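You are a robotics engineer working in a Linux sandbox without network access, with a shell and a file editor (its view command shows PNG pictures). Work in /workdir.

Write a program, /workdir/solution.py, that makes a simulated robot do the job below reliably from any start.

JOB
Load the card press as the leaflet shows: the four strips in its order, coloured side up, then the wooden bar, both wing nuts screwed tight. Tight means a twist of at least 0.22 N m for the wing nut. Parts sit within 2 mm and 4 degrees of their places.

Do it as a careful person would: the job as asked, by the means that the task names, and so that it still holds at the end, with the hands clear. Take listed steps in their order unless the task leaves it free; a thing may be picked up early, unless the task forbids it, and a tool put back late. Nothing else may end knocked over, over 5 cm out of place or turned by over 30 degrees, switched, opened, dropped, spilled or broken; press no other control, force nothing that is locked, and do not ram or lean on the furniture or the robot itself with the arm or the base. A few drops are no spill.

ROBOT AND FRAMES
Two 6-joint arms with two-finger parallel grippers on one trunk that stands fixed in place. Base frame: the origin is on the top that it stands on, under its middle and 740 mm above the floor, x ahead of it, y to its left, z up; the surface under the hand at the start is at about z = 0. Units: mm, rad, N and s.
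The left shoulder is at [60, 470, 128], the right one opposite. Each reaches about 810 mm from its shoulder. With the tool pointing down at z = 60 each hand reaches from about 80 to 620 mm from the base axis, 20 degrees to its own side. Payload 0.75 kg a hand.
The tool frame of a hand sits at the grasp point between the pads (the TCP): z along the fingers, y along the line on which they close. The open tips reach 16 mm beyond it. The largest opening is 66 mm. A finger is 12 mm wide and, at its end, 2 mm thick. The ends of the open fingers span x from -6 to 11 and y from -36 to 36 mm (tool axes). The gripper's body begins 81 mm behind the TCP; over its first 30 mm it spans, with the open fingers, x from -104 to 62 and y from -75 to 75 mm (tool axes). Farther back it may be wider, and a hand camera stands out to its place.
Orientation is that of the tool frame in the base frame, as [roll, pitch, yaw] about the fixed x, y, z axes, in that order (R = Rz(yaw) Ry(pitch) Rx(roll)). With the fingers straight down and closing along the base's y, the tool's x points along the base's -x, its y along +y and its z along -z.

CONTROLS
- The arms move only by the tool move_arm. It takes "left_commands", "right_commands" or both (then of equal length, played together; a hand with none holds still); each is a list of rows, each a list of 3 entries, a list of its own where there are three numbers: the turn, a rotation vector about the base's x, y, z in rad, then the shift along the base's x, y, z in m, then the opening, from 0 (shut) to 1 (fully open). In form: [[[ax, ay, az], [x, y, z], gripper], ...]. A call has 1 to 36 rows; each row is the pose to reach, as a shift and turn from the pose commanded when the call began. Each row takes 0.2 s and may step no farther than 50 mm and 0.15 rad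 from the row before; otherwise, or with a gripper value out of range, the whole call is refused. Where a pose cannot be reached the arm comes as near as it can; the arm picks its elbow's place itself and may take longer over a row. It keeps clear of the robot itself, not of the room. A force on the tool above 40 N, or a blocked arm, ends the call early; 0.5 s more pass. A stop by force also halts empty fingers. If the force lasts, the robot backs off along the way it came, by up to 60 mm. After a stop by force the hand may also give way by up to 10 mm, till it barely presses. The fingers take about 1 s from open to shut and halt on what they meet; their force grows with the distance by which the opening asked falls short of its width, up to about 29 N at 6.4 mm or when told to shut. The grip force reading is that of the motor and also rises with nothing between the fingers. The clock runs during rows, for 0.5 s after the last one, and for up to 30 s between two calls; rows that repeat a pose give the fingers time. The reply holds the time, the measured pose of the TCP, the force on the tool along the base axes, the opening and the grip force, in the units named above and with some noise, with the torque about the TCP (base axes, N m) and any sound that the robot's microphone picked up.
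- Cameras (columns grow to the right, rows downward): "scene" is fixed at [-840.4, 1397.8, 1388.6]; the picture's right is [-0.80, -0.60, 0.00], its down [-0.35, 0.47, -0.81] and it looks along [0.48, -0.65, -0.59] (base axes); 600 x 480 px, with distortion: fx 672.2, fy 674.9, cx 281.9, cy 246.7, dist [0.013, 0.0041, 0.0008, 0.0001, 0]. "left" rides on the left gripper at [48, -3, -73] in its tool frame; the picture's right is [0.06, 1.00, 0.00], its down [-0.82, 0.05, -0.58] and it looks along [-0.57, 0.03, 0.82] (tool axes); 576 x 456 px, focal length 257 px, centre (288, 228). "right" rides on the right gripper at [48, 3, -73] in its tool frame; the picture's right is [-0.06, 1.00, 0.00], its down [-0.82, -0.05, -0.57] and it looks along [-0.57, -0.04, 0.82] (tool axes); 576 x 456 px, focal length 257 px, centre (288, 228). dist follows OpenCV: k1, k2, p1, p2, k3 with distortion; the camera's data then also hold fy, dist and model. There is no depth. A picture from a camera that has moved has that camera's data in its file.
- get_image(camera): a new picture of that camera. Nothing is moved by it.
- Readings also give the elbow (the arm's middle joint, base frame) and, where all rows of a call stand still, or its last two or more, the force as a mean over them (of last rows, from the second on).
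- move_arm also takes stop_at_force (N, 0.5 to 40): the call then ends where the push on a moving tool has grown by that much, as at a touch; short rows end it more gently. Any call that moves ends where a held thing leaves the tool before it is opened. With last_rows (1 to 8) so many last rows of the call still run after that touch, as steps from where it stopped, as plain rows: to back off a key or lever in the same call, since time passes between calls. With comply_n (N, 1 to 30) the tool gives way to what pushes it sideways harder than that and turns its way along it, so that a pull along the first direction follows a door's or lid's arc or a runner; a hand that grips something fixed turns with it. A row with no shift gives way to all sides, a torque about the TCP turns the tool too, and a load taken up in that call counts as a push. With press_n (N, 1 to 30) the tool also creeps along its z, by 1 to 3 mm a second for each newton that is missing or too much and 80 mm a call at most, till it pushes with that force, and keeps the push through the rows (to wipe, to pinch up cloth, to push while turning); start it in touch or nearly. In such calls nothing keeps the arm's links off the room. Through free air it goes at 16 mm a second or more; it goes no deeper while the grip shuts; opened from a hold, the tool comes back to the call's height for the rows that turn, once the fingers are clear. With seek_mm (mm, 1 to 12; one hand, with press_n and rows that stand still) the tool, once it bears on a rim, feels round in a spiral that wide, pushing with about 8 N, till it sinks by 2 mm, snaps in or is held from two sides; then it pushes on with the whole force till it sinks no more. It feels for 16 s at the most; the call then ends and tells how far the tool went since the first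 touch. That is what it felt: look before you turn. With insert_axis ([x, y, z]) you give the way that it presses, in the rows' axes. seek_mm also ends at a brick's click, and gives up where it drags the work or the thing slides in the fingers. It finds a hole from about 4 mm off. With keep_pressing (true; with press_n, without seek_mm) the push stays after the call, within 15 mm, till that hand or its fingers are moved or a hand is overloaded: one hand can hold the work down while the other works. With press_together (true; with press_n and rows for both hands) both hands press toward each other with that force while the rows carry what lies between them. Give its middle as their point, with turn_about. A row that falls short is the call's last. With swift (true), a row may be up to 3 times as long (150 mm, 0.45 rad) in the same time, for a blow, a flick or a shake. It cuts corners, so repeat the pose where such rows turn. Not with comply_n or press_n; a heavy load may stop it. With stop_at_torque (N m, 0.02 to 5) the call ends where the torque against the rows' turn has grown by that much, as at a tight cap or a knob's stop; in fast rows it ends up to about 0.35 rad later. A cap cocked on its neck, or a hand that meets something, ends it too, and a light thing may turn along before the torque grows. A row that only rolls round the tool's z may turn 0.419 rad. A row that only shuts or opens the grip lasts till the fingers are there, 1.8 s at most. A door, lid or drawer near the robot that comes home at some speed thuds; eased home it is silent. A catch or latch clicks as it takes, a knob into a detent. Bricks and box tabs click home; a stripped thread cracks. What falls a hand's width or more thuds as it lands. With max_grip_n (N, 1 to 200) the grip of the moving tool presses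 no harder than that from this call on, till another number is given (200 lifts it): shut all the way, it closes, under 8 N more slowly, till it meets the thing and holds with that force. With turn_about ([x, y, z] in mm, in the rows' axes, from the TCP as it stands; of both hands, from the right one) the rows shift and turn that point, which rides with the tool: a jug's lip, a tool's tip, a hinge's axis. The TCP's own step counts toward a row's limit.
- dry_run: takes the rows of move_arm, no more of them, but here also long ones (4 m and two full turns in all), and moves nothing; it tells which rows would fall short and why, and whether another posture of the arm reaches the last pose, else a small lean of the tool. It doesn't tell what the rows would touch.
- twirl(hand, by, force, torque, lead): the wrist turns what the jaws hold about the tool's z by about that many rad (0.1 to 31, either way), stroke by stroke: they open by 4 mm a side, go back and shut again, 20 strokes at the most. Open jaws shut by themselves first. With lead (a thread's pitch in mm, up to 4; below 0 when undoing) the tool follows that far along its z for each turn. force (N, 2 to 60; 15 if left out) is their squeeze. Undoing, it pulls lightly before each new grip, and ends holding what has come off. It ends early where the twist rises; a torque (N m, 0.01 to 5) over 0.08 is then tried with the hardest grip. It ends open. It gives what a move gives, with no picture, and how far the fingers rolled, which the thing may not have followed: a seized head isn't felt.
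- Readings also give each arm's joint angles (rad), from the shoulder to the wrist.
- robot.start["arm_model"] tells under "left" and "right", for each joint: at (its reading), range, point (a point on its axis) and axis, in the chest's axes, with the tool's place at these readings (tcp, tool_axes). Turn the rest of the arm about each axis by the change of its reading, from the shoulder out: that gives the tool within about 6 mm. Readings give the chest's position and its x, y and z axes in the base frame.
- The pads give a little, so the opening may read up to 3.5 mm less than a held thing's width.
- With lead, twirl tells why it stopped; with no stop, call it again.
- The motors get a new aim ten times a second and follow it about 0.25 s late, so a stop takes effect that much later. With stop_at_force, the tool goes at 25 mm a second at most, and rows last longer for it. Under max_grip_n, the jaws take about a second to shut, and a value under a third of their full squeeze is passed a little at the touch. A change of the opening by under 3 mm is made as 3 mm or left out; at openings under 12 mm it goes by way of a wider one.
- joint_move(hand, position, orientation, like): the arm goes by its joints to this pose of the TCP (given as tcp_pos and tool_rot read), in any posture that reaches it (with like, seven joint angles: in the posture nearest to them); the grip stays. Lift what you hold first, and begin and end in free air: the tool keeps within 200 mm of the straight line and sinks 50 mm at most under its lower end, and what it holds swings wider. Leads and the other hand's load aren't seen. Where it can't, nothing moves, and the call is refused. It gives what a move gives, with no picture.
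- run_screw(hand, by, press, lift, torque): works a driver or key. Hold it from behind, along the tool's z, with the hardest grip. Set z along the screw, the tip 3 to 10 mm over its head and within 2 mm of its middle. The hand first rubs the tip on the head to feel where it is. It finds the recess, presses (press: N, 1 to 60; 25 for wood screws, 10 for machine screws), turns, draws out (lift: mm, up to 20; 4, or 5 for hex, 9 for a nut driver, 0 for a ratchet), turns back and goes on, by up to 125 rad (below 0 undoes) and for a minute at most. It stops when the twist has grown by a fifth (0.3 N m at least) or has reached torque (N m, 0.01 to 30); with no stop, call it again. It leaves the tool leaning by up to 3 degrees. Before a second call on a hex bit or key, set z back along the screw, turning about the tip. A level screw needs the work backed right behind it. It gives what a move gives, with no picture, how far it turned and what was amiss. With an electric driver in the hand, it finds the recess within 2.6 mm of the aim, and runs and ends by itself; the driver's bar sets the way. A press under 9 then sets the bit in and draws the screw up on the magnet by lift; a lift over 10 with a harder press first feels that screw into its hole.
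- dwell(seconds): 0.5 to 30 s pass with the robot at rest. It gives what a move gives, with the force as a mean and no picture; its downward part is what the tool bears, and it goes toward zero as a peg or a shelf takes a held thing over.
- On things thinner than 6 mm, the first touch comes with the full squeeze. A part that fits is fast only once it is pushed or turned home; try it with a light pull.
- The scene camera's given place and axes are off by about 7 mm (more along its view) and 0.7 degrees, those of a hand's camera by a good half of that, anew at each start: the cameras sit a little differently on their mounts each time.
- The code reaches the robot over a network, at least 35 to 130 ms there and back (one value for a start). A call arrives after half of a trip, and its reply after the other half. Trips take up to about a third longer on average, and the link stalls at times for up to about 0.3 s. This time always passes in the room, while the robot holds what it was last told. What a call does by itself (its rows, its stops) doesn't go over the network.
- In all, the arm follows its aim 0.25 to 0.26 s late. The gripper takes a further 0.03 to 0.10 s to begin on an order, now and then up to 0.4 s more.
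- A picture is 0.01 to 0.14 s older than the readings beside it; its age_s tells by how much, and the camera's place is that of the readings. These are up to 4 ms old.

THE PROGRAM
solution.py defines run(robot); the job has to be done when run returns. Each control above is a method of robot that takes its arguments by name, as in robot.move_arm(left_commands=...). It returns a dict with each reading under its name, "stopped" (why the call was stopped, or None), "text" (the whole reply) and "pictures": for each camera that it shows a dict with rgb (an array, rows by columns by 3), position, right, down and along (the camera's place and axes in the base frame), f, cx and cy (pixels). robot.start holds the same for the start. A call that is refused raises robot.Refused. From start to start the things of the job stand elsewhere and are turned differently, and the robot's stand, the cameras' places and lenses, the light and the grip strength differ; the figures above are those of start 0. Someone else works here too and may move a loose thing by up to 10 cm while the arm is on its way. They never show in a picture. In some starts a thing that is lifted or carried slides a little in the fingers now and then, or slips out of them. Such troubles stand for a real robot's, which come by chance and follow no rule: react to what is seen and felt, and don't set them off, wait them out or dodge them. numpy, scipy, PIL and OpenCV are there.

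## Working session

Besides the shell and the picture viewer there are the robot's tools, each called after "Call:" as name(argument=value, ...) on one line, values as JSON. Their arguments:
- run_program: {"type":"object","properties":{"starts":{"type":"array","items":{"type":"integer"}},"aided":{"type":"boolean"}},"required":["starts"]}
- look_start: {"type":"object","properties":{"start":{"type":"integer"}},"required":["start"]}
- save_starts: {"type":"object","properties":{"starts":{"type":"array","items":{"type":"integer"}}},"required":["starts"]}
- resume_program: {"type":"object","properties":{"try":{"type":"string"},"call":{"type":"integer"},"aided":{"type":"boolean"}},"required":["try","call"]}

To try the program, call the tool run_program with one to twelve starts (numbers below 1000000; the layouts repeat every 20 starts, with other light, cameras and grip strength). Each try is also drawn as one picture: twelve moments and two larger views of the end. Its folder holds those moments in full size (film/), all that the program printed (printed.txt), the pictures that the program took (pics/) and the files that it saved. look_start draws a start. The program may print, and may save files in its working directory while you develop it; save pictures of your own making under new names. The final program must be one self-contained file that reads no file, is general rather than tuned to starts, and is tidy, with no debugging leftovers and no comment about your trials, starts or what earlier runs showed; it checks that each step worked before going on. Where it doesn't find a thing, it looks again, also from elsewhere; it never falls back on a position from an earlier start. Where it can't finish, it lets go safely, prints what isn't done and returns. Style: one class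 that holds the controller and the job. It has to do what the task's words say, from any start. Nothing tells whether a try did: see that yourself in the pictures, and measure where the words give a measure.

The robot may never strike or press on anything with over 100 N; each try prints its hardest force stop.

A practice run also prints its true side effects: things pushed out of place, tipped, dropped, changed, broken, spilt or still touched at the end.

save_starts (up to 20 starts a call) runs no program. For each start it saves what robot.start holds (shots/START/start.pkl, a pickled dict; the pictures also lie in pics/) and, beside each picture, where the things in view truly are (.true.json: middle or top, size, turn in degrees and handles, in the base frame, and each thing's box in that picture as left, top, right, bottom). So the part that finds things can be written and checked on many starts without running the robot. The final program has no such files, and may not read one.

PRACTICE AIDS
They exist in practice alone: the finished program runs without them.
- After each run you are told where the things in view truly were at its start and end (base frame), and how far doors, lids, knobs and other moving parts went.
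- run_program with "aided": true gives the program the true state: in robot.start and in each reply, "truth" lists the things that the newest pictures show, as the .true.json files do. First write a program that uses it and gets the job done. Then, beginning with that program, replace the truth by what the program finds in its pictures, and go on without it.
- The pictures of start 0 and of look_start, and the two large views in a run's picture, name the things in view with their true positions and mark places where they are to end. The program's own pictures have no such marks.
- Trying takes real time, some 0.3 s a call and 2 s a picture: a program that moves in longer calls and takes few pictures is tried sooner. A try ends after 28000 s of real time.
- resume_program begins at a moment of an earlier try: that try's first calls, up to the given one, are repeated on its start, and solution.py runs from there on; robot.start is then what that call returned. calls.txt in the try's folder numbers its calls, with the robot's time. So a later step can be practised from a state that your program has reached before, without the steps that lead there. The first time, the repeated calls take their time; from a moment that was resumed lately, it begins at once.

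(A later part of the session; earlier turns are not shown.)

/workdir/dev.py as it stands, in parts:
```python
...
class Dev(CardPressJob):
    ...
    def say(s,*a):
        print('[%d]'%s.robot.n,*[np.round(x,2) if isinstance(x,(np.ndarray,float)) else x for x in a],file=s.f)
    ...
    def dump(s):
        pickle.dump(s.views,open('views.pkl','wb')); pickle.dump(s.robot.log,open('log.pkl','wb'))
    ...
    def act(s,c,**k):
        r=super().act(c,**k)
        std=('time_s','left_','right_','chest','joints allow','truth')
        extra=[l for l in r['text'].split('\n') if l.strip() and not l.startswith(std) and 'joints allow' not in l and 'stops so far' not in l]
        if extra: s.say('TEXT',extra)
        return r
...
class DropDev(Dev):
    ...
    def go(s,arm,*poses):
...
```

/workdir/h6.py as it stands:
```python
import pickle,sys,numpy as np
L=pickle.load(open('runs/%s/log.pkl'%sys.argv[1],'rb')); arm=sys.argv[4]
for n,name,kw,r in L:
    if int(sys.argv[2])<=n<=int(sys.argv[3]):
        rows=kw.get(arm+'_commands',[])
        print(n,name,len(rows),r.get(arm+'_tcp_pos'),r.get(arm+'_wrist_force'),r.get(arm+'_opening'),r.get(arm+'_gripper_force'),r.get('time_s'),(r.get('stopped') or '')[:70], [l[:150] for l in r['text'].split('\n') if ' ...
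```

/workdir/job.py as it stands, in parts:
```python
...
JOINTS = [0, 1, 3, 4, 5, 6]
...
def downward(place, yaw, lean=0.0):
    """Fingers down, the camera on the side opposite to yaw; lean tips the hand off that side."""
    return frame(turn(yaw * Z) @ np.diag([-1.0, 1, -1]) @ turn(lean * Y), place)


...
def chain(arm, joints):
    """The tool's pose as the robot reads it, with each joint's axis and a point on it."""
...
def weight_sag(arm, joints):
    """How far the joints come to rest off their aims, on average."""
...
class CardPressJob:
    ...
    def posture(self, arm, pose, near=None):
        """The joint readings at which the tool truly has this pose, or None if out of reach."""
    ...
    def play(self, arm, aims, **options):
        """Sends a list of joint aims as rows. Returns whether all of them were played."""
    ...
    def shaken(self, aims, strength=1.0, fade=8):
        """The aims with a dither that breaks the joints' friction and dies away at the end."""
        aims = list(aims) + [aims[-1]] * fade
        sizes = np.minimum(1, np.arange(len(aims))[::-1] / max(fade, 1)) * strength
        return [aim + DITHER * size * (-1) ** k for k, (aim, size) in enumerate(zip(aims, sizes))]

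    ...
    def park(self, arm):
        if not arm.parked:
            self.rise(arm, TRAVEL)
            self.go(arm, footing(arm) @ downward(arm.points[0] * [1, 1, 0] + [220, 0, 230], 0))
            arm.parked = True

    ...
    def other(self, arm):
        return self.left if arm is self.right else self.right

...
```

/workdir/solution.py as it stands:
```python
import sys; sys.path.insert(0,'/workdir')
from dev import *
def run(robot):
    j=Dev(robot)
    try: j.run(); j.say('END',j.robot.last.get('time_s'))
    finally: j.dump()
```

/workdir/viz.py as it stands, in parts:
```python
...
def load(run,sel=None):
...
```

```bash
cd /workdir; grep -v "  roll 0.04" runs/033_start37/dev.txt | awk '{n=substr($1,2,length($1)-2)+0; if(n>=289&&n<=386)print}' | cut -c1-150; python h6.py 033_start37 305 312 right;  python h6.py 033_start37 360 386 right
```

```text
[289]  on_stud 0.69 [ -0.4 -80.8  73. ] [ -0.4 -80.8  83. ] yaw 103 tilt 0 roll -89 span 104 truth [  0. -80.  83.] yaw -76 tilt 0 z [72.0, 93.0]
[290]   roll 0.02 wound -0.78 T [ 0.06 -0.01  0.03] F [-2.1 -2.1 -1.8] at [ -0.  -85.3 109.6] 65.5
[293]   settle 3 [1.5 3.8 5.2] [ 1.2 -0.6  0.1]
[295]   roll 2.82 wound 2.03 T [-0.05  0.    0.08] F [0.7 3.2 1.7] at [ -4.2 -81.1  86.9] 24.5
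[300]   settle 3 [1.4 3.6 4.4] [ 0.8 -0.4 -0. ]
[302]   roll 4.11 wound 2.04 T [-0.07  0.03  0.07] F [-0.8  2.   1.6] at [ -5.  -81.   88.2] 24.8
[307]   settle 3 [13.  -3.5  6.2] [ 0.4 -1.  -1.6]
[309]   roll 4.10 wound 2.03 T [-0.03  0.01  0.05] F [ 0.4 -0.1 -0.8] at [ -7.7 -79.1  84.4] 24.8
[312] TROUBLE something is in the right hand's way
[314] mark fasten right t= 737.3
[318]  on_stud 0.63 [ -0.5 -80.7  71.5] [ -0.6 -80.7  81.5] yaw -173 tilt 1 roll 87 span 4 truth [ -1. -81.  81.] yaw -176 tilt 0 z [71.0, 91.0]
[322]   settle 3 [2.  2.  6.1] [ 0.7 -0.5 -0.1]
[324]   roll 4.21 wound 2.04 T [-0.02  0.02  0.09] F [-0.8  1.5  1.1] at [ -4.7 -80.8  83. ] 24.1
[327] TROUBLE something is in the right hand's way
[329] mark fasten right t= 778.5
[333]  on_stud 0.61 [ -0.4 -80.6  70.7] [ -0.4 -80.6  80.7] yaw 57 tilt 0 roll 27 span 174 truth [ -1. -81.  80.] yaw -7 tilt 0 z [70.0, 90.0]
[337]   settle 3 [1.4 4.3 5.8] [ 0.9 -0.3  0.1]
[339]   roll 4.04 wound 2.04 T [-0.07  0.07  0.1 ] F [-1.9  0.2 -0.1] at [ -5.7 -80.9  83. ] 24.5
[343] TROUBLE something is in the right hand's way
[345] mark fasten right t= 821.5
[350]  on_stud 0.53 [ -0.8 -80.7  69.3] [ -0.8 -80.6  79.3] yaw 124 tilt 1 roll -26 span 8 truth [ -1. -81.  80.] yaw -172 tilt 0 z [70.0, 90.0]
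[354]   settle 3 [5.3 1.2 6. ] [ 0.8 -0.5 -0.3]
[356]   roll 4.29 wound 2.04 T [0.05 0.01 0.11] F [1.2 3.4 5.8] at [ -4.9 -81.1  82.8] 23.8
[361]   settle 3 [-16.7  13.1   7.5] [0.8 0.3 2.2]
[363] TEXT ['stopped in row 16 (right hand): the torque grew by the amount asked; the commanded pose is now the measured one']
[363]   roll 4.10 wound -0.13 T [ 0.04 -0.05 -0.02] F [-2.3 -3.3 -1.1] at [-23.  -67.6  87. ] 24.1
[385] TROUBLE something is in the right hand's way
305 move_arm 13 [359.1, 3.1, 83.9] [5.3, -0.7, 0.1] 65.9 0.6 710.9  []
306 move_arm 15 [319.9, 23.7, 87.9] [0.5, -0.4, -0.3] 65.9 0.1 714.5  []
307 move_arm 14 [326.9, 20.8, 84.4] [-1.2, -2.7, -1.4] 65.9 0.0 717.8  []
308 move_arm 3 [328.2, 21.4, 85.8] [1.3, 3.3, 1.9] 24.5 0.1 719.8  []
309 move_arm 32 [332.4, 18.2, 86.0] [0.4, -0.1, -0.8] 24.8 0.8 727.6  []
310 move_arm 3 [332.3, 18.2, 86.0] [0.1, 0.0, 0.2] 65.9 0.0 729.1  []
311 move_arm 11 [358.4, 7.8, 81.9] [12.8, 10.4, -0.3] 65.9 0.3 731.9  []
312 move_arm 13 [359.3, 5.8, 82.6] [12.5, 8.8, 1.4] 65.9 0.1 735.0  []
360 move_arm 15 [359.7, 3.9, 79.7] [10.1, 0.1, -1.0] 65.9 0.0 868.9  []
361 move_arm 13 [356.7, 4.3, 83.0] [8.7, -3.1, -2.0] 65.9 0.0 872.0  []
362 move_arm 3 [353.2, 8.4, 88.9] [7.4, -3.1, -0.8] 24.5 1.4 873.8  []
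363 move_arm 32 [317.0, 29.6, 88.8] [-2.3, -3.3, -1.1] 24.1 0.0 878.2 stopped in row 16 (right hand): the torque grew by the amount asked; t []
364 move_arm 1 [317.9, 30.7, 88.8] [2.4, 3.0, 2.0] 24.1 0.1 879.1  []
365 move_arm 1 [317.8, 30.7, 88.7] [1.0, -0.3, 0.7] 24.1 0.1 879.9  []
366 move_arm 1 [318.1, 30.9, 88.7] [0.9, 1.1, -0.5] 24.1 0.4 880.6  []
367 move_arm 1 [318.6, 31.5, 89.2] [1.3, 1.1, -0.3] 24.1 0.1 881.4  []
368 move_arm 1 [318.9, 31.7, 89.6] [3.5, 3.5, 0.2] 24.1 1.0 882.2  []
369 move_arm 1 [319.7, 31.3, 89.7] [1.5, 2.5, -1.3] 24.1 0.1 882.9  []
370 move_arm 1 [319.9, 31.7, 89.8] [4.2, 4.1, -1.1] 24.1 0.1 883.7  []
371 move_arm 1 [320.2, 32.2, 89.9] [4.5, 7.6, 2.9] 24.1 0.1 884.4  []
372 move_arm 1 [320.6, 32.3, 90.2] [2.5, 6.0, -3.2] 23.8 0.1 885.2  []
373 move_arm 1 [319.5, 31.2, 90.4] [-0.9, -2.8, -0.5] 24.1 0.0 886.0  []
374 move_arm 1 [318.2, 30.1, 90.1] [0.8, 0.8, 0.2] 24.1 0.0 886.7  []
375 move_arm 1 [318.1, 30.5, 89.0] [-0.8, -1.7, 0.0] 24.1 0.2 887.5  []
376 move_arm 1 [318.0, 30.5, 89.0] [0.2, 0.2, -0.4] 24.1 0.0 888.2  []
377 move_arm 1 [317.8, 30.2, 89.0] [-1.2, -1.2, 0.2] 24.1 0.0 889.0  []
378 move_arm 1 [317.8, 30.1, 89.0] [1.5, 0.6, 0.1] 24.1 0.0 889.9  []
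379 move_arm 1 [317.4, 29.5, 89.1] [-2.6, -4.9, -1.3] 24.1 0.0 890.7  []
380 move_arm 1 [318.1, 28.3, 90.7] [-2.7, -4.1, -0.9] 24.1 0.1 891.4  []
381 move_arm 1 [317.9, 28.0, 90.9] [-3.0, -6.3, -0.4] 24.1 0.2 892.2  []
382 move_arm 1 [317.9, 28.8, 91.9] [-0.9, -4.3, -0.3] 24.1 0.1 893.1  []
383 move_arm 3 [310.3, 38.6, 93.8] [0.5, 2.6, -0.6] 65.2 0.1 894.9  []
384 move_arm 3 [313.0, 23.4, 93.2] [-9.4, -16.2, 11.2] 64.4 0.0 896.1  []
385 move_arm 13 [314.1, 22.8, 94.1] [-7.1, -12.5, 7.2] 64.8 0.0 899.2  []
386 move_arm 3 [314.1, 22.9, 94.1] [-6.7, -12.2, 7.5] 64.8 0.0 900.4  []
```

```bash
cd /workdir; python - <<'EOF'
import pickle,numpy as np
L=pickle.load(open('runs/033_start37/log.pkl','rb'))
for n,name,kw,r in L:
    if 288<=n<=313:
        rows=kw.get('right_commands',[])
        print(n,name,len(rows),r.get('right_tcp_pos'),r.get('right_wrist_force'),r.get('right_joint angles'),r.get('right_elbow'), np.round(rows[-1][1],4) if rows else '')
print([r['text'] for n,name,kw,r in L if n==311][0][:1500])
import pickle
s=pickle.load(open('shots/0/start.pkl','rb')); print(s['arm_model']['right']['range'])
EOF
```

```text
288 move_arm 14 [340.7, 13.5, 108.9] [3.5, 4.4, 0.0] [1.056, 0.852, 0.0, 0.627, -0.033, 1.688, -0.791] [190.1, -238.9, 281.1] [-0. -0.  0.]
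289 get_image 0 None None None None 
290 move_arm 1 [340.2, 11.8, 111.2] [-2.1, -2.1, -1.8] [1.056, 0.846, 0.0, 0.628, -0.035, 1.693, -0.782] [189.9, -240.0, 281.9] [0. 0. 0.]
291 move_arm 16 [339.2, 14.3, 86.4] [0.4, 1.1, -0.1] [1.059, 0.824, 0.0, 0.754, -0.035, 1.573, -0.766] [188.0, -243.2, 287.9] [ 0.0002  0.0009 -0.031 ]
292 move_arm 13 [338.0, 14.0, 80.8] [0.0, -0.3, -1.3] [1.059, 0.833, 0.0, 0.757, -0.026, 1.573, -0.766] [187.9, -241.8, 286.1] [-0.0006  0.0006  0.    ]
293 move_arm 13 [338.5, 13.5, 85.4] [0.4, -0.5, -0.1] [1.058, 0.829, 0.0, 0.749, -0.026, 1.581, -0.766] [188.1, -242.0, 287.0] [0.0002 0.0002 0.003 ]
294 move_arm 3 [338.3, 13.0, 85.9] [-1.5, -4.0, -1.9] [1.058, 0.829, 0.0, 0.747, -0.026, 1.585, -0.766] [188.1, -242.0, 287.0] [0. 0. 0.]
295 move_arm 22 [335.9, 16.1, 88.4] [0.7, 3.2, 1.7] [1.058, 0.829, 0.0, 0.738, -0.009, 1.585, 2.033] [188.1, -242.0, 287.0] [ 0.0002 -0.0001  0.    ]
296 move_arm 3 [335.9, 15.2, 88.4] [-1.9, -0.8, -0.6] [1.058, 0.829, 0.0, 0.738, -0.009, 1.59, 2.04] [188.1, -242.0, 287.0] [0. 0. 0.]
297 move_arm 11 [340.3, 14.7, 84.4] [3.0, 3.0, 2.4] [1.054, 0.826, 0.0, 0.756, -0.021, 1.564, -2.037] [189.2, -243.0, 288.0] [-0.0002 -0.     -0.    ]
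298 move_arm 13 [338.4, 15.6, 85.6] [2.2, 4.1, -0.1] [1.056, 0.82, 0.0, 0.764, -0.017, 1.559, -2.058] [187.9, -244.0, 289.1] [0.0003 0.0011 0.0012]
299 move_arm 13 [338.8, 12.7, 84.9] [0.6, -0.6, -0.6] [1.058, 0.82, 0.0, 0.766, -0.028, 1.567, -2.063] [187.9, -244.0, 289.1] [-0.0002 -0.0014 -0.0018]
300 move_arm 13 [338.6, 13.7, 86.2] [0.6, 1.7, 0.2] [1.058, 0.82, 0.0, 0.761, -0.026, 1.569, -2.059] [187.9, -244.0, 289.1] [-0.0007  0.0003 -0.0012]
301 move_arm 3 [338.8, 13.9, 86.2] [1.2, 1.8, 0.2] [1.058, 0.82, 0.0, 0.761, -0.026, 1.567, -2.059] [187.9, -244.0, 289.1] [0. 0. 0.]
302 move_arm 32 [335.2, 16.3, 89.8] [-0.8, 2.0, 1.6] [1.061, 0.827, 0.0, 0.737, -0.014, 1.59, 2.039] [187.1, -241.9, 287.0] [0.0002 0.     0.    ]
303 move_arm 3 [336.3, 16.4, 89.2] [1.6, 3.1, 1.0] [1.061, 0.827, 0.0, 0.738, -0.017, 1.585, 2.044] [187.1, -241.9, 287.0] [0. 0. 0.]
304 move_arm 11 [359.1, 6.7, 82.5] [9.6, 4.7, -0.6] [1.025, 0.827, 0.0, 0.761, -0.038, 1.545, -2.03] [196.1, -247.2, 287.1] [-0.0002 -0.     -0.    ]
305 move_arm 13 [359.1, 3.1, 83.9] [5.3, -0.7, 0.1] [1.023, 0.824, 0.0, 0.761, -0.042, 1.56, -2.04] [196.0, -247.9, 288.1] [-0.0002  0.0001 -0.0008]
306 move_arm 15 [319.9, 23.7, 87.9] [0.5, -0.4, -0.3] [1.089, 0.819, 0.0, 0.759, -0.01, 1.573, -2.061] [180.0, -239.9, 289.8] [-0.0188  0.0103  0.0004]
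307 move_arm 14 [326.9, 20.8, 84.4] [-1.2, -2.7, -1.4] [1.077, 0.822, 0.0, 0.763, -0.014, 1.564, -2.061] [182.8, -240.9, 288.9] [ 0.0111 -0.0057 -0.0016]
308 move_arm 3 [328.2, 21.4, 85.8] [1.3, 3.3, 1.9] [1.075, 0.822, 0.0, 0.759, -0.014, 1.562, -2.061] [184.1, -241.2, 289.0] [0. 0. 0.]
309 move_arm 32 [332.4, 18.2, 86.0] [0.4, -0.1, -0.8] [1.065, 0.833, 0.0, 0.738, -0.01, 1.585, 2.033] [187.0, -241.1, 286.0] [0.0002 0.     0.    ]
310 move_arm 3 [332.3, 18.2, 86.0] [0.1, 0.0, 0.2] [1.065, 0.833, 0.0, 0.74, -0.01, 1.585, 2.039] [187.0, -241.1, 286.0] [0. 0. 0.]
311 move_arm 11 [358.4, 7.8, 81.9] [12.8, 10.4, -0.3] [1.026, 0.829, 0.0, 0.757, -0.04, 1.545, -2.026] [194.8, -246.0, 287.0] [-0.0002 -0.     -0.    ]
312 move_arm 13 [359.3, 5.8, 82.6] [12.5, 8.8, 1.4] [1.023, 0.829, 0.0, 0.757, -0.04, 1.552, -2.054] [196.1, -247.1, 286.9] [ 0.005  -0.0032 -0.0003]
313 move_arm 3 [359.3, 5.8, 82.6] [11.4, 7.9, 0.2] [1.023, 0.827, 0.0, 0.759, -0.04, 1.55, -2.054] [196.1, -247.1, 286.9] [0. 0. 0.]
time_s: 731.9
left_tcp_pos: [280.2, 471.4, 231.2]
left_tool_rot: [-3.14, -0.009, -3.122]
left_wrist_force: [-0.5, -0.1, 0.2]
left_ft_torque: [0.01, -0.02, 0.03]
left_opening: 65.9
left_gripper_force: 0.0
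left_joint angles: [-0.007, -0.454, 0.0, 2.002, 0.002, 1.602, 0.012]
left_elbow: [-17.9, 469.0, 424.1]
right_tcp_pos: [358.4, 7.8, 81.9]
right_tool_rot: [3.133, -0.041, -0.089]
right_wrist_force: [12.8, 10.4, -0.3]
right_ft_torque: [0.02, -0.13, -0.42]
right_opening: 65.9
right_gripper_force: 0.3
right_joint angles: [1.026, 0.829, 0.0, 0.757, -0.04, 1.545, -2.026]
right_elbow: [194.8, -246.0, 287.0]
right joints allow a turn about the tool's z of: [5.061, -0.873]
chest position: [-0.1, -0.1, 128.1]
chest axes: [[1.0, 0.0, 0.0], [0.0, 1.0, 0.0], [0.0, 0.0, 1.0]]
[[-3.05433, 3.05433], [-1.81514, 1.22173], [0.0, 0.0], [0.03491, 3.10669], [-3.05433, 3.05433], [-1.8326, 2.19911], [-3.05433, 3.05433]]
```

View /workdir/runs/033_start37/film.png

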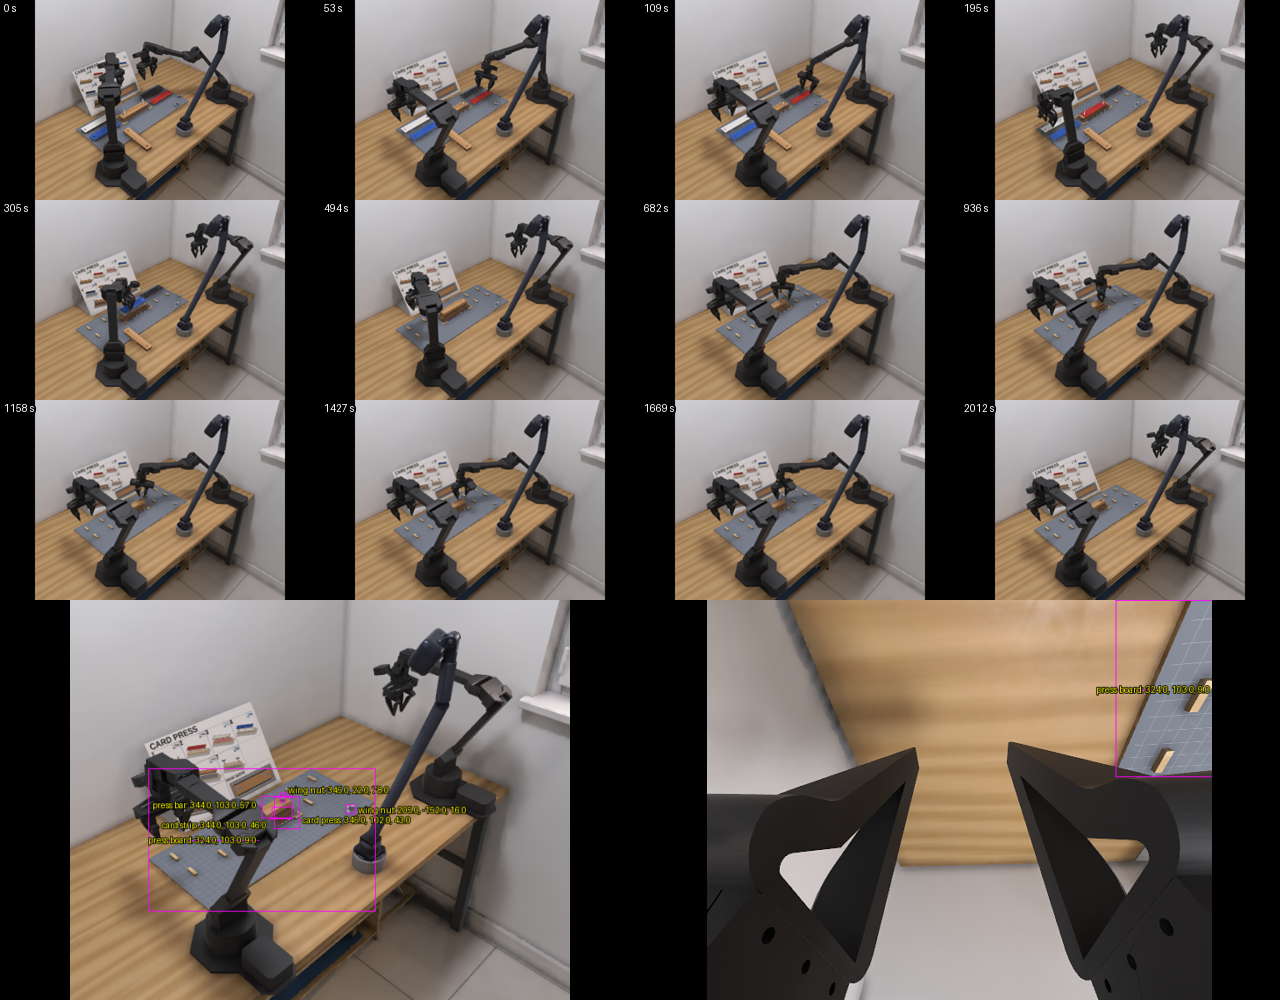

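```bash
cd /workdir; python - <<'EOF'
import pickle,numpy as np,glob
np.set_printoptions(suppress=True,linewidth=200,precision=0)
for s in range(36,46):
    fs=sorted(glob.glob('runs/033_start%d/state_*.pkl'%s),key=lambda f:int(f.split('_')[-1][:-4]))
    T=[]
    for f in fs:
        d=pickle.load(open(f,'rb')); T.append([a.trim*1000 for a in d['arms']])
    T=np.array(T); print(s,'L',T[:,0].min(0),T[:,0].max(0),'R',T[:,1].min(0),T[:,1].max(0))
    if s==37: print(T[:,1])
EOF
grep "settle" runs/033_start37/dev.txt | head -40 | cut -c1-80
```

```text
36 L [ -9. -13.   0.  -8. -19. -24.] [ 4.  0. 26.  9.  0.  6.] R [-13. -23. -19. -30. -40. -22.] [13.  9. 18. 18. 24. 39.]
37 L [  0. -10.   0.  -3.  -6.   0.] [ 4.  0. 17.  0.  0.  6.] R [-40. -35. -40. -28. -40. -21.] [20. 36. 40. 29. 40. 12.]
[[  0.   0.   0.   0.   0.   0.]
 [  4. -18.  39.  -7. -23.   7.]
 [  4. -18.  39.  -7. -23.   7.]
 [  4. -18.  39.  -7. -23.   7.]
 [  3. -20.  40.  -9. -23.   6.]
 [  3. -20.  40.  -9. -23.   6.]
 [  5. -14.  38.  -7. -22.   7.]
 [  2. -27.  40.   2. -40.   0.]
 [ -4. -29.  40.  -3. -40.   2.]
 [  3. -33.  40.   1. -40.   1.]
 [-30. -35.  40. -17. -40.  12.]
 [-40. -28.  40. -28. -40.  11.]
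 [ 20. -35.  16.  17. -34. -11.]
 [ -7.  36. -40.  29.  40. -21.]
 [ -9.  35. -40.  28.  40. -21.]]
38 L [  0. -14.   0.  -8. -14.   0.] [ 7.  0. 29.  3.  0.  8.] R [ -0.  -7.   0.  -6. -14.  -5.] [ 4.  0. 19.  0.  0.  4.]
39 L [-12. -18. -40.  -9. -28. -38.] [ 3. 32. 26. 19. 23.  6.] R [-13. -17.   0. -20. -25. -20.] [ 5.  1. 31. 23.  0. 12.]
40 L [ -3. -25.  -3.  -8. -23. -15.] [ 6. 17. 24. 13. 19.  8.] R [-10. -20. -40. -13. -33. -40.] [ 3. 19. 22. 40. 29.  3.]
41 L [ -3. -15.   0.  -4. -16.  -7.] [ 4.  0. 27.  6.  0.  3.] R [-12. -40. -18. -40. -27. -40.] [ 3. 22. 20. 40.  4. 40.]
42 L [ -1. -16.   0.  -3. -12.  -7.] [10.  0. 20.  3.  0.  4.] R [  0. -25.   0. -33. -31.  -1.] [ 3.  0. 40.  3.  0.  7.]
43 L [ -5. -18. -15. -15. -31. -10.] [ 3. 18. 21. 11.  9.  4.] R [ -7. -29. -36. -27. -24. -29.] [ 9. 25. 26.  1. 36. 11.]
44 L [ -3. -16.   0.  -7. -15.   0.] [ 6.  0. 29.  2.  0.  7.] R [ -7. -38.   0.  -3. -40. -28.] [ 2.  0. 30.  1.  0.  5.]
45 L [  0. -21.   0.  -4. -21.  -3.] [ 7.  0. 35.  0.  0.  4.] R [ -2. -15. -10. -23. -11. -28.] [ 3. 10. 17.  0. 10.  4.]
[57]   settle 2 [0.7 0.7 0.9] [-0.   0.2  0.1]
[60]   settle 2 [ 0.8 -0.7  0.2] [-0.   0.1  0.2]
[70]   settle 3 [0.5 0.4 2.4] [ 0.3 -0.1  0. ]
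[75]   settle 1 [-0.1 -0.   0.3] [-0.  -0.2  0.1]
[91]   settle 2 [ 0.5  1.5 -0.2] [0.1 0.  0.3]
[93]   settle 1 [ 0.2  0.5 -0.4] [-0.2 -0.   0. ]
[101]   settle 3 [ 0.3 -0.1  0.9] [-0.2  0.   0.2]
[118]   settle 2 [ 0.4 -0.3  0.1] [ 0.1 -0.1 -0. ]
[120]   settle 1 [ 0.7 -1.  -0.3] [-0.1  0.   0. ]
[128]   settle 3 [ 0.9 -0.1  0.6] [-0.2 -0.2  0.1]
[135]   settle 3 [ 0.   1.  -0.7] [ 0.3  0.3 -0.1]
[152]   settle 2 [ 0.6 -0.7 -0.1] [-0.  -0.1 -0. ]
[156]   settle 3 [1.7 0.9 0.2] [ 0.1 -0.3 -0.1]
[164]   settle 3 [ 0.4  0.4 -1.6] [ 0.   0.  -0.2]
[179]   settle 2 [-0.3  0.9 -1.4] [-0. -0. -0.]
[182]   settle 2 [ 0.4 -0.2  0.3] [ 0.  -0.1  0.2]
[190]   settle 3 [-0.8 -0.9  2.8] [-0.3 -0.3 -0.2]
[240]   settle 3 [ 0.2 -0.9 -0.1] [-0.2 -0.1 -0.2]
[241]   settle 1 [-0.3  0.  -0. ] [-0.   0.1 -0.1]
[247]   settle 3 [-0.5  1.6  1.3] [0.1 0.1 0.5]
[270]   settle 3 [-1.6 -0.8  0.7] [-0.2  0.  -0.1]
[274]   settle 4 [-0.9  0.6  0.4] [0.  0.1 0.2]
[279]   settle 1 [ 0.2 -0.1 -0.7] [-0.8 -0.1 -0.3]
[293]   settle 3 [1.5 3.8 5.2] [ 1.2 -0.6  0.1]
[300]   settle 3 [1.4 3.6 4.4] [ 0.8 -0.4 -0. ]
[307]   settle 3 [13.  -3.5  6.2] [ 0.4 -1.  -1.6]
[322]   settle 3 [2.  2.  6.1] [ 0.7 -0.5 -0.1]
[337]   settle 3 [1.4 4.3 5.8] [ 0.9 -0.3  0.1]
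[354]   settle 3 [5.3 1.2 6. ] [ 0.8 -0.5 -0.3]
[361]   settle 3 [-16.7  13.1   7.5] [0.8 0.3 2.2]
[406]   settle 3 [-1.8  0.4 -1.4] [0.1 0.2 0.2]
[413]   settle 3 [-2.9 -4.  -8.4] [-0.8  0.5 -0.4]
[420]   settle 3 [ -3.3  -5.3 -11.9] [-1.5  0.8  0.1]
[427]   settle 3 [ -1.6  -3.2 -12.4] [-1.2  0.6 -0. ]
[434]   settle 3 [ -3.   -3.4 -14. ] [-1.1  0.8  0.1]
[441]   settle 3 [ -3.4  -3.7 -10.7] [-1.3  1.   0.1]
[448]   settle 3 [ -2.4  -3.9 -15.5] [-1.4  0.8 -0.1]
[455]   settle 3 [ -2.6  -4.4 -13.3] [-1.2  0.7  0.2]
[462]   settle 3 [ -4.1  -4.2 -11.6] [-1.2  0.8  0.1]
[469]   settle 3 [ -1.6  -3.4 -10.2] [-1.1  0.5  0.1]
```

```bash
cd /workdir; python - <<'EOF'
import pickle,numpy as np,glob
from job import *
np.set_printoptions(suppress=True,linewidth=200,precision=0)
for s in (36,39,44,45):
    L=pickle.load(open('runs/033_start%d/log.pkl'%s,'rb'))
    ev=[(n,'STOP '+r['stopped'][:90]) for n,name,kw,r in L if r.get('stopped')]
    for f in glob.glob('runs/033_start%d/state_*.pkl'%s):
        d=pickle.load(open(f,'rb')); ev.append((d['n'],' '.join('%s %s sag %s'%(a.name,a.trim*1000,weight_sag(a,a.joints)*1000) for a in d['arms'])))
    print(s)
    last=None
    for n,e in sorted(ev)[:26]:
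        print(n,e)
L=pickle.load(open('runs/033_start36/log.pkl','rb'))
print([r['text'] for n,name,kw,r in L if r.get('stopped')][0])
EOF
```

```text
36
51 left [0. 0. 0. 0. 0. 0.] sag [  0.   8. -12.   8.  26.   0.] right [0. 0. 0. 0. 0. 0.] sag [  0.  -2. -13.  -0.  27.   0.]
85 left [0. 0. 0. 0. 0. 0.] sag [  0.  -2. -13.  -0.  27.   0.] right [  2. -10.  15.  -1.  -5.  -1.] sag [  0.  15. -12.  -1.  28.   0.]
114 left [  3. -13.  26.  -5. -12.   5.] sag [  0.  15. -12.  -1.  29.   0.] right [  2. -10.  15.  -1.  -5.  -1.] sag [  0.  -2. -13.  -0.  27.   0.]
143 left [  4. -13.  25.  -7. -12.   6.] sag [  0.  15. -12.  -1.  28.   0.] right [  2. -10.  15.  -1.  -5.  -1.] sag [  0.  -2. -13.  -0.  27.   0.]
157 STOP stopped in row 5 (right hand): the held thing left the tool; the commanded pose is now the
159 left [  4. -13.  25.  -7. -12.   6.] sag [  0.  -2. -13.  -1.  27.   0.] right [ -2. -21.  14.  -1.   2.  -2.] sag [  0.   5. -12.  -1.  28.   0.]
201 left [  4. -13.  25.  -7. -12.   6.] sag [  0.  -2. -13.  -1.  27.   0.] right [  1.  -3.  18. -12. -30.   4.] sag [  0.  14. -12.  -0.  29.   0.]
228 left [  3.  -5.  17.  -8. -13.   1.] sag [  0.  14. -12.  -1.  28.   0.] right [  1.  -3.  18. -12. -30.   4.] sag [  0.  -2. -13.   0.  27.   0.]
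306 left [  3.  -5.  17.  -8. -13.   1.] sag [  0.  -2. -13.  -1.  27.   0.] right [  4.   0.   2. -22.  -5.  15.] sag [  0.  11. -10.  -0.  27.   0.]
317 left [  3.  -5.  17.  -8. -13.   1.] sag [  0.  -2. -13.  -1.  27.   0.] right [-10.   7.   1.  18.  -9. -22.] sag [  0.  13. -12.   0.  27.   0.]
381 STOP stopped in row 31 (right hand): the torque grew by the amount asked; the commanded pose is
397 left [  3.  -5.  17.  -8. -13.   1.] sag [  0.  -2. -13.  -1.  27.   0.] right [-10.   3.   5.  17. -20. -21.] sag [  0.  12. -13.  -0.  27.   0.]
428 STOP stopped in row 5 (right hand): the held thing left the tool; the commanded pose is now the
430 left [  3.  -5.  17.  -8. -13.   1.] sag [  0.  -2. -13.  -1.  27.   0.] right [ 13.  -1. -19. -30.  24.  39.] sag [  0.  -5. -12.  -5.  26.   0.]
464 STOP stopped in row 7 (right hand): the held thing left the tool; the commanded pose is now the
465 left [  3.  -5.  17.  -8. -13.   1.] sag [  0.  -2. -13.  -1.  27.   0.] right [10.  9. -1. -7. -9. 18.] sag [  0.   6. -13.   0.  25.   0.]
556 left [ -6.  -1.  13.   6.  -7. -19.] sag [  0.  20. -13.  -1.  27.   0.] right [-13. -23.  13. -20. -40.  -6.] sag [  0.  -2. -13.  -0.  27.   0.]
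567 left [ -9.  -6.  22.   9. -19. -24.] sag [  0.  13. -12.  -0.  27.   0.] right [-13. -23.  13. -20. -40.  -6.] sag [  0.  -2. -13.  -0.  27.   0.]
617 STOP stopped in row 31 (left hand): the torque grew by the amount asked; the commanded pose is 
39
51 left [0. 0. 0. 0. 0. 0.] sag [  0.  14. -13.   9.  26.   0.] right [0. 0. 0. 0. 0. 0.] sag [  0.  -2. -13.   0.  27.   0.]
76 left [0. 0. 0. 0. 0. 0.] sag [  0.  -2. -13.   1.  27.   0.] right [  3. -17.  31.  -5. -12.   5.] sag [  0.  15. -12.  -1.  28.   0.]
88 STOP stopped in row 5 (left hand): the held thing left the tool; the commanded pose is now the 
90 left [  1. -18.  26.  -9. -16.   6.] sag [  0.  12. -12.  -2.  27.   0.] right [  3. -17.  31.  -5. -12.   5.] sag [  0.  -2. -13.  -0.  27.   0.]
132 left [  2.  -5.  13.  -8. -26.   3.] sag [  0.  20. -13.  -1.  28.   0.] right [  3. -17.  31.  -5. -12.   5.] sag [  0.  -2. -13.   0.  27.   0.]
159 left [  3.  -4.  12.  -8. -26.   2.] sag [  0.  20. -13.  -1.  28.   0.] right [  3. -17.  31.  -5. -12.   5.] sag [  0.  -2. -13.   0.  27.   0.]
171 STOP stopped in row 5 (right hand): the held thing left the tool; the commanded pose is now the
173 left [  3.  -4.  12.  -8. -26.   2.] sag [  0.  -2. -13.   1.  27.   0.] right [ -1. -17.  24.   0. -17.  -6.] sag [  0.   9. -12.  -1.  27.   0.]
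214 left [  3.  -4.  12.  -8. -26.   2.] sag [  0.  -2. -13.   1.  27.   0.] right [  2.  -3.  14. -14. -25.   6.] sag [  0.  15. -12.  -1.  28.   0.]
240 left [  3.   1.   5.  -9. -22.  -4.] sag [  0.  20. -13.  -0.  28.   0.] right [  2.  -3.  14. -14. -25.   6.] sag [  0.  -2. -13.   0.  27.   0.]
321 left [  3.   1.   5.  -9. -22.  -4.] sag [  0.  -2. -13.   1.  27.   0.] right [  5.  -5.  10. -20. -14.  12.] sag [  0.  15. -11.   0.  27.   0.]
331 left [  3.   1.   5.  -9. -22.  -4.] sag [  0.  -2. -13.   1.  27.   0.] right [-13.   1.   7.  20. -12. -20.] sag [  0.  13. -12.   0.  27.   0.]
383 STOP stopped in row 31 (right hand): the torque grew by the amount asked; the commanded pose is
398 left [  3.   1.   5.  -9. -22.  -4.] sag [  0.  -2. -13.   1.  27.   0.] right [ -9.  -3.  12.  14. -20. -19.] sag [  0.  13. -13.   0.  27.   0.]
449 left [-12. -11.   2.  19. -11. -38.] sag [  0.   8. -10.   1.  27.   0.] right [ -4.  -2.   9.  23. -16. -13.] sag [  0.  -2. -13.   0.  27.   0.]
502 STOP stopped in row 4 (left hand): the held thing left the tool; the commanded pose is now the 
504 left [ -9.  -5.  -5.  19.  -1. -33.] sag [  0.   5. -12.   1.  27.   0.] right [ -4.  -2.   9.  23. -16. -13.] sag [  0.  -2. -13.   0.  27.   0.]
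531 left [  0.  -7.  11.  -0. -28.  -1.] sag [  0.   8. -10.   1.  27.   0.] right [ -4.  -2.   9.  23. -16. -13.] sag [  0.  -2. -13.   0.  27.   0.]
542 left [ -3.  32. -40.  12.  23.  -6.] sag [  0.  18. -13.   1.  27.   0.] right [ -4.  -2.   9.  23. -16. -13.] sag [  0.  -2. -13.   0.  27.   0.]
611 STOP stopped in row 21 (left hand): the torque grew by the amount asked; the commanded pose is 
44
51 left [0. 0. 0. 0. 0. 0.] sag [  0.  11. -12.   8.  27.   0.] right [0. 0. 0. 0. 0. 0.] sag [  0.  -2. -13.   0.  27.   0.]
79 left [0. 0. 0. 0. 0. 0.] sag [  0.  -2. -13.   0.  27.   0.] right [  2.  -7.  19.  -2. -11.   5.] sag [  0.  21. -13.  -2.  29.   0.]
112 left [  2. -10.  23.  -2. -12.   0.] sag [  0.  17. -13.  -1.  28.   0.] right [  2.  -7.  19.  -2. -11.   5.] sag [  0.  -2. -13.   0.  27.   0.]
149 left [  2. -13.  23.  -4. -13.   5.] sag [  0.  17. -12.  -2.  28.   0.] right [  2.  -7.  19.  -2. -11.   5.] sag [  0.  -2. -13.   0.  27.   0.]
180 left [  2. -13.  23.  -4. -13.   5.] sag [  0.  -2. -13.   0.  27.   0.] right [  1. -13.  26.  -3. -12.   4.] sag [  0.  21. -13.  -3.  29.   0.]
206 left [  6. -11.  22.  -4. -13.   5.] sag [  0.  17. -13.  -1.  28.   0.] right [  1. -13.  26.  -3. -12.   4.] sag [  0.  -2. -13.   0.  27.   0.]
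289 left [  6. -11.  22.  -4. -13.   5.] sag [  0.  -2. -13.   0.  27.   0.] right [  2. -19.  25.   1. -10.  -1.] sag [  0.  17. -12.   0.  27.   0.]
300 left [  6. -11.  22.  -4. -13.   5.] sag [  0.  -2. -13.   0.  27.   0.] right [  1. -14.  30.  -2. -19.  -1.] sag [  0.  20. -13.   0.  27.   0.]
358 STOP stopped in row 18 (right hand): the torque grew by the amount asked; the commanded pose is
373 left [  6. -11.  22.  -4. -13.   5.] sag [  0.  -2. -13.   0.  27.   0.] right [ -1.  -9.  26.  -2. -18.   1.] sag [  0.  20. -13.  -0.  27.   0.]
433 left [  3. -16.  29.  -7. -12.   7.] sag [  0.  17. -12.   0.  27.   0.] right [ -7. -38.  30.   0. -40. -28.] sag [  0.  -2. -13.   0.  27.   0.]
444 left [ -3.  -7.  24.   2. -15.   2.] sag [  0.  15. -13.   0.  27.   0.] right [ -7. -38.  30.   0. -40. -28.] sag [  0.  -2. -13.   0.  27.   0.]
496 STOP stopped in row 30 (left hand): the torque grew by the amount asked; the commanded pose is 
45
51 left [0. 0. 0. 0. 0. 0.] sag [  0.  11. -13.   9.  26.   0.] right [0. 0. 0. 0. 0. 0.] sag [  0.  -2. -13.   1.  27.   0.]
80 left [0. 0. 0. 0. 0. 0.] sag [  0.  -2. -13.   1.  27.   0.] right [ 2. -2. 10. -3. -6.  3.] sag [  0.  17. -13.  -0.  28.   0.]
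110 left [  4.  -9.  24.  -4. -13.   2.] sag [  0.  18. -13.  -0.  28.   0.] right [ 2. -2. 10. -3. -6.  3.] sag [  0.  -2. -13.   1.  27.   0.]
135 left [  2. -12.  29.  -4. -17.  -0.] sag [  0.  18. -13.  -1.  28.   0.] right [ 2. -2. 10. -3. -6.  3.] sag [  0.  -2. -13.   1.  27.   0.]
166 left [  2. -12.  29.  -4. -17.  -0.] sag [  0.  -2. -13.   0.  27.   0.] right [-0. -6. 12. -3. -2.  1.] sag [  0.  17. -13.  -0.  28.   0.]
192 left [  6. -10.  23.  -4. -18.   3.] sag [  0.  17. -13.  -0.  28.   0.] right [-0. -6. 12. -3. -2.  1.] sag [  0.  -2. -13.   1.  27.   0.]
271 left [  6. -10.  23.  -4. -18.   3.] sag [  0.  -2. -13.   0.  27.   0.] right [  3. -15.  16.  -4.  -6.   4.] sag [  0.  14. -11.   1.  27.   0.]
282 left [  6. -10.  23.  -4. -18.   3.] sag [  0.  -2. -13.   0.  27.   0.] right [  2.  -6.  17.  -2. -11.   1.] sag [  0.  16. -13.   1.  27.   0.]
333 STOP stopped in row 30 (right hand): the torque grew by the amount asked; the commanded pose is
348 left [  6. -10.  23.  -4. -18.   3.] sag [  0.  -2. -13.   0.  27.   0.] right [-2. -7. 13. -1. -8. -0.] sag [  0.  15. -13.   1.  27.   0.]
408 left [  4. -21.  35.  -2. -21.  -1.] sag [  0.  20. -12.   0.  27.   0.] right [  1.  10. -10. -23.  10. -28.] sag [  0.  -2. -13.   0.  27.   0.]
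419 left [  4.  -8.  25.  -1. -11.  -3.] sag [  0.  16. -13.   0.  27.   0.] right [  1.  10. -10. -23.  10. -28.] sag [  0.  -2. -13.   0.  27.   0.]
507 left [ 6. -9. 24. -2. -9.  4.] sag [  0.  16. -13.   0.  27.   0.] right [  1.  10. -10. -23.  10. -28.] sag [  0.  -2. -13.   0.  27.   0.]
589 left [  3. -10.  24.  -2. -16.  -2.] sag [  0.  15. -13.   0.  27.   0.] right [  1.  10. -10. -23.  10. -28.] sag [  0.  -2. -13.   0.  27.   0.]
675 left [  4.  -8.  22.  -2. -11.   1.] sag [  0.  15. -13.   0.  27.   0.] right [  1.  10. -10. -23.  10. -28.] sag [  0.  -2. -13.   0.  27.   0.]
757 left [  5. -14.  30.  -1. -18.   1.] sag [  0.  16. -13.   0.  27.   0.] right [  1.  10. -10. -23.  10. -28.] sag [  0.  -2. -13.   0.  27.   0.]
837 left [  5. -14.  28.  -1. -17.   0.] sag [  0.  16. -13.   0.  27.   0.] right [  1.  10. -10. -23.  10. -28.] sag [  0.  -2. -13.   0.  27.   0.]
918 left [  4. -19.  33.  -2. -17.  -2.] sag [  0.  16. -13.   0.  27.   0.] right [  1.  10. -10. -23.  10. -28.] sag [  0.  -2. -13.   0.  27.   0.]
1004 left [  7. -11.  29.  -1. -19.   2.] sag [  0.  15. -13.   0.  27.   0.] right [  1.  10. -10. -23.  10. -28.] sag [  0.  -2. -13.   0.  27.   0.]
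time_s: 360.9
left_tcp_pos: [288.7, 465.2, 232.3]
left_tool_rot: [-3.105, 0.021, 3.126]
left_wrist_force: [0.6, -0.6, -0.4]
left_ft_torque: [-0.02, -0.01, 0.0]
left_opening: 63.4
left_gripper_force: 0.0
left_joint angles: [-0.012, -0.445, 0.0, 1.991, 0.038, 1.576, -0.03]
left_elbow: [-14.9, 469.0, 424.0]
right_tcp_pos: [312.6, -283.3, 102.7]
right_tool_rot: [-3.119, 0.113, -1.567]
right_wrist_force: [0.7, 0.8, -1.3]
right_ft_torque: [-0.02, 0.01, -0.02]
right_opening: 31.9
right_gripper_force: 0.0
right_joint angles: [0.585, -0.105, 0.0, 2.129, 0.094, 1.038, -1.033]
right_elbow: [83.0, -453.9, 432.9]
right joints allow a turn about the tool's z of: [4.014, -1.92]
chest position: [0.0, 0.1, 128.1]
chest axes: [[1.0, 0.0, 0.0], [0.0, 1.0, 0.0], [0.0, 0.0, 1.0]]
stopped in row 5 (right hand): the held thing left the tool; the commanded pose is now the measured one
```

```bash
cd /workdir; cat > d4.py <<'EOF'
import sys,os; sys.path.insert(0,'/workdir')
from dev import *
def anchor(j,arm):
    T=chain(arm,arm.aim)[0]; like=np.zeros(7); like[JOINTS]=arm.aim
    r=j.act('joint_move',hand=arm.name,position=T[:3,3].tolist(),orientation=Rotation.from_matrix(T[:3,:3]).as_euler('xyz').tolist(),like=like.tolist())
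    j.say('anchor',r['text'][-300:],r['time_s'],(arm.joints-arm.aim)*1000)
def run(robot):
    j=Dev(robot); rng=np.random.default_rng(int(abs(robot.start['left_tcp_pos'][0]*10))); D=[]
    try:
        for arm in j.arms:
            j.park(j.other(arm))
            def lag(tag):
                j.play(arm,j.shaken([arm.aim],1.6,12)); j.say(tag,arm.name,arm.aim,((arm.joints-arm.aim)*1000).round(),(weight_sag(arm,arm.joints)*1000).round()); D.append((tag,arm.name,arm.aim.copy(),arm.joints.copy()))
            j.go(arm,downward([300,arm.side*200,200],0)); lag('before'); anchor(j,arm); lag('after')
            k=0
            while k<22:
                p=downward([rng.uniform(130,420),arm.side*rng.uniform(-40,330),rng.uniform(130,200)],rng.uniform(-3.1,3.1),rng.choice([0,0,rng.uniform(-.8,.8)]))
                if j.posture(arm,p) is None or p[0,3]<220 and abs(p[1,3])<150: continue
                j.go(arm,p); lag('pose'); k+=1
            anchor(j,arm); lag('again')
    finally: pickle.dump((D,j.arms),open('lags.pkl','wb')); j.dump()
EOF
cp d4.py solution.py
```

```text
(no output)
```

Call:
run_program(starts=[37,46], aided=true)

```text
start 37: the program ran to its end; ended at 345 s after 102 calls; force stops 0; side effects: none; picture: runs/034_start37/film.png
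truly, at the start (base frame, mm): card strip middle [324.0, -145.0, 20.0], turned -90.0 degrees; card strip middle [414.0, 335.0, 20.0], turned -90.0 degrees; card strip middle [324.0, 335.0, 20.0], turned -90.0 degrees; card strip middle [414.0, -145.0, 20.0], turned -90.0 degrees; press bar middle [140.0, 250.0, 15.0], turned 180.0 degrees; wing nut middle [199.0, -163.0, 16.0], turned -84.0 degrees; wing nut middle [249.0, -250.0, 16.0], turned 45.0 degrees; card press middle [339.0, 95.0, 43.0], turned -90.0 degrees; press board middle [319.0, 95.0, 9.0], turned -90.0 degrees; leaflet middle [595.0, 96.0, 133.0], turned -91.0 degrees
truly, at the end (base frame, mm): card strip middle [324.0, -145.0, 20.0], turned -90.0 degrees; card strip middle [414.0, 335.0, 20.0], turned -90.0 degrees; card strip middle [324.0, 335.0, 20.0], turned -90.0 degrees; card strip middle [414.0, -145.0, 20.0], turned -90.0 degrees; press bar middle [140.0, 250.0, 15.0], turned 180.0 degrees; wing nut middle [199.0, -163.0, 16.0], turned -84.0 degrees; wing nut middle [249.0, -250.0, 16.0], turned 45.0 degrees; card press middle [339.0, 95.0, 43.0], turned -90.0 degrees; press board middle [319.0, 95.0, 9.0], turned -90.0 degrees

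start 46: the program ran to its end; ended at 366 s after 103 calls; force stops 0; side effects: none; picture: runs/034_start46/film.png
truly, at the start (base frame, mm): card strip middle [224.0, -245.0, 20.0], turned -90.0 degrees; card strip middle [314.0, 235.0, 20.0], turned -90.0 degrees; card strip middle [224.0, 235.0, 20.0], turned -90.0 degrees; card strip middle [314.0, -245.0, 20.0], turned -90.0 degrees; press bar middle [73.0, 239.0, 17.0], turned -49.0 degrees; wing nut middle [122.0, -249.0, 16.0], turned -16.0 degrees; wing nut middle [163.0, -318.0, 16.0], turned -61.0 degrees; leaflet middle [499.0, 16.0, 133.0], turned -90.0 degrees; card press middle [239.0, -5.0, 43.0], turned -90.0 degrees; press board middle [219.0, -5.0, 9.0], turned -90.0 degrees
truly, at the end (base frame, mm): card strip middle [224.0, -245.0, 20.0], turned -90.0 degrees; card strip middle [314.0, 235.0, 20.0], turned -90.0 degrees; card strip middle [224.0, 235.0, 20.0], turned -90.0 degrees; card strip middle [314.0, -245.0, 20.0], turned -90.0 degrees; press bar middle [73.0, 239.0, 17.0], turned -49.0 degrees; wing nut middle [122.0, -249.0, 16.0], turned -16.0 degrees; wing nut middle [163.0, -318.0, 16.0], turned -61.0 degrees; leaflet middle [499.0, 16.0, 133.0], turned -90.0 degrees; card press middle [239.0, -5.0, 43.0], turned -90.0 degrees; press board middle [219.0, -5.0, 9.0], turned -90.0 degrees
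```

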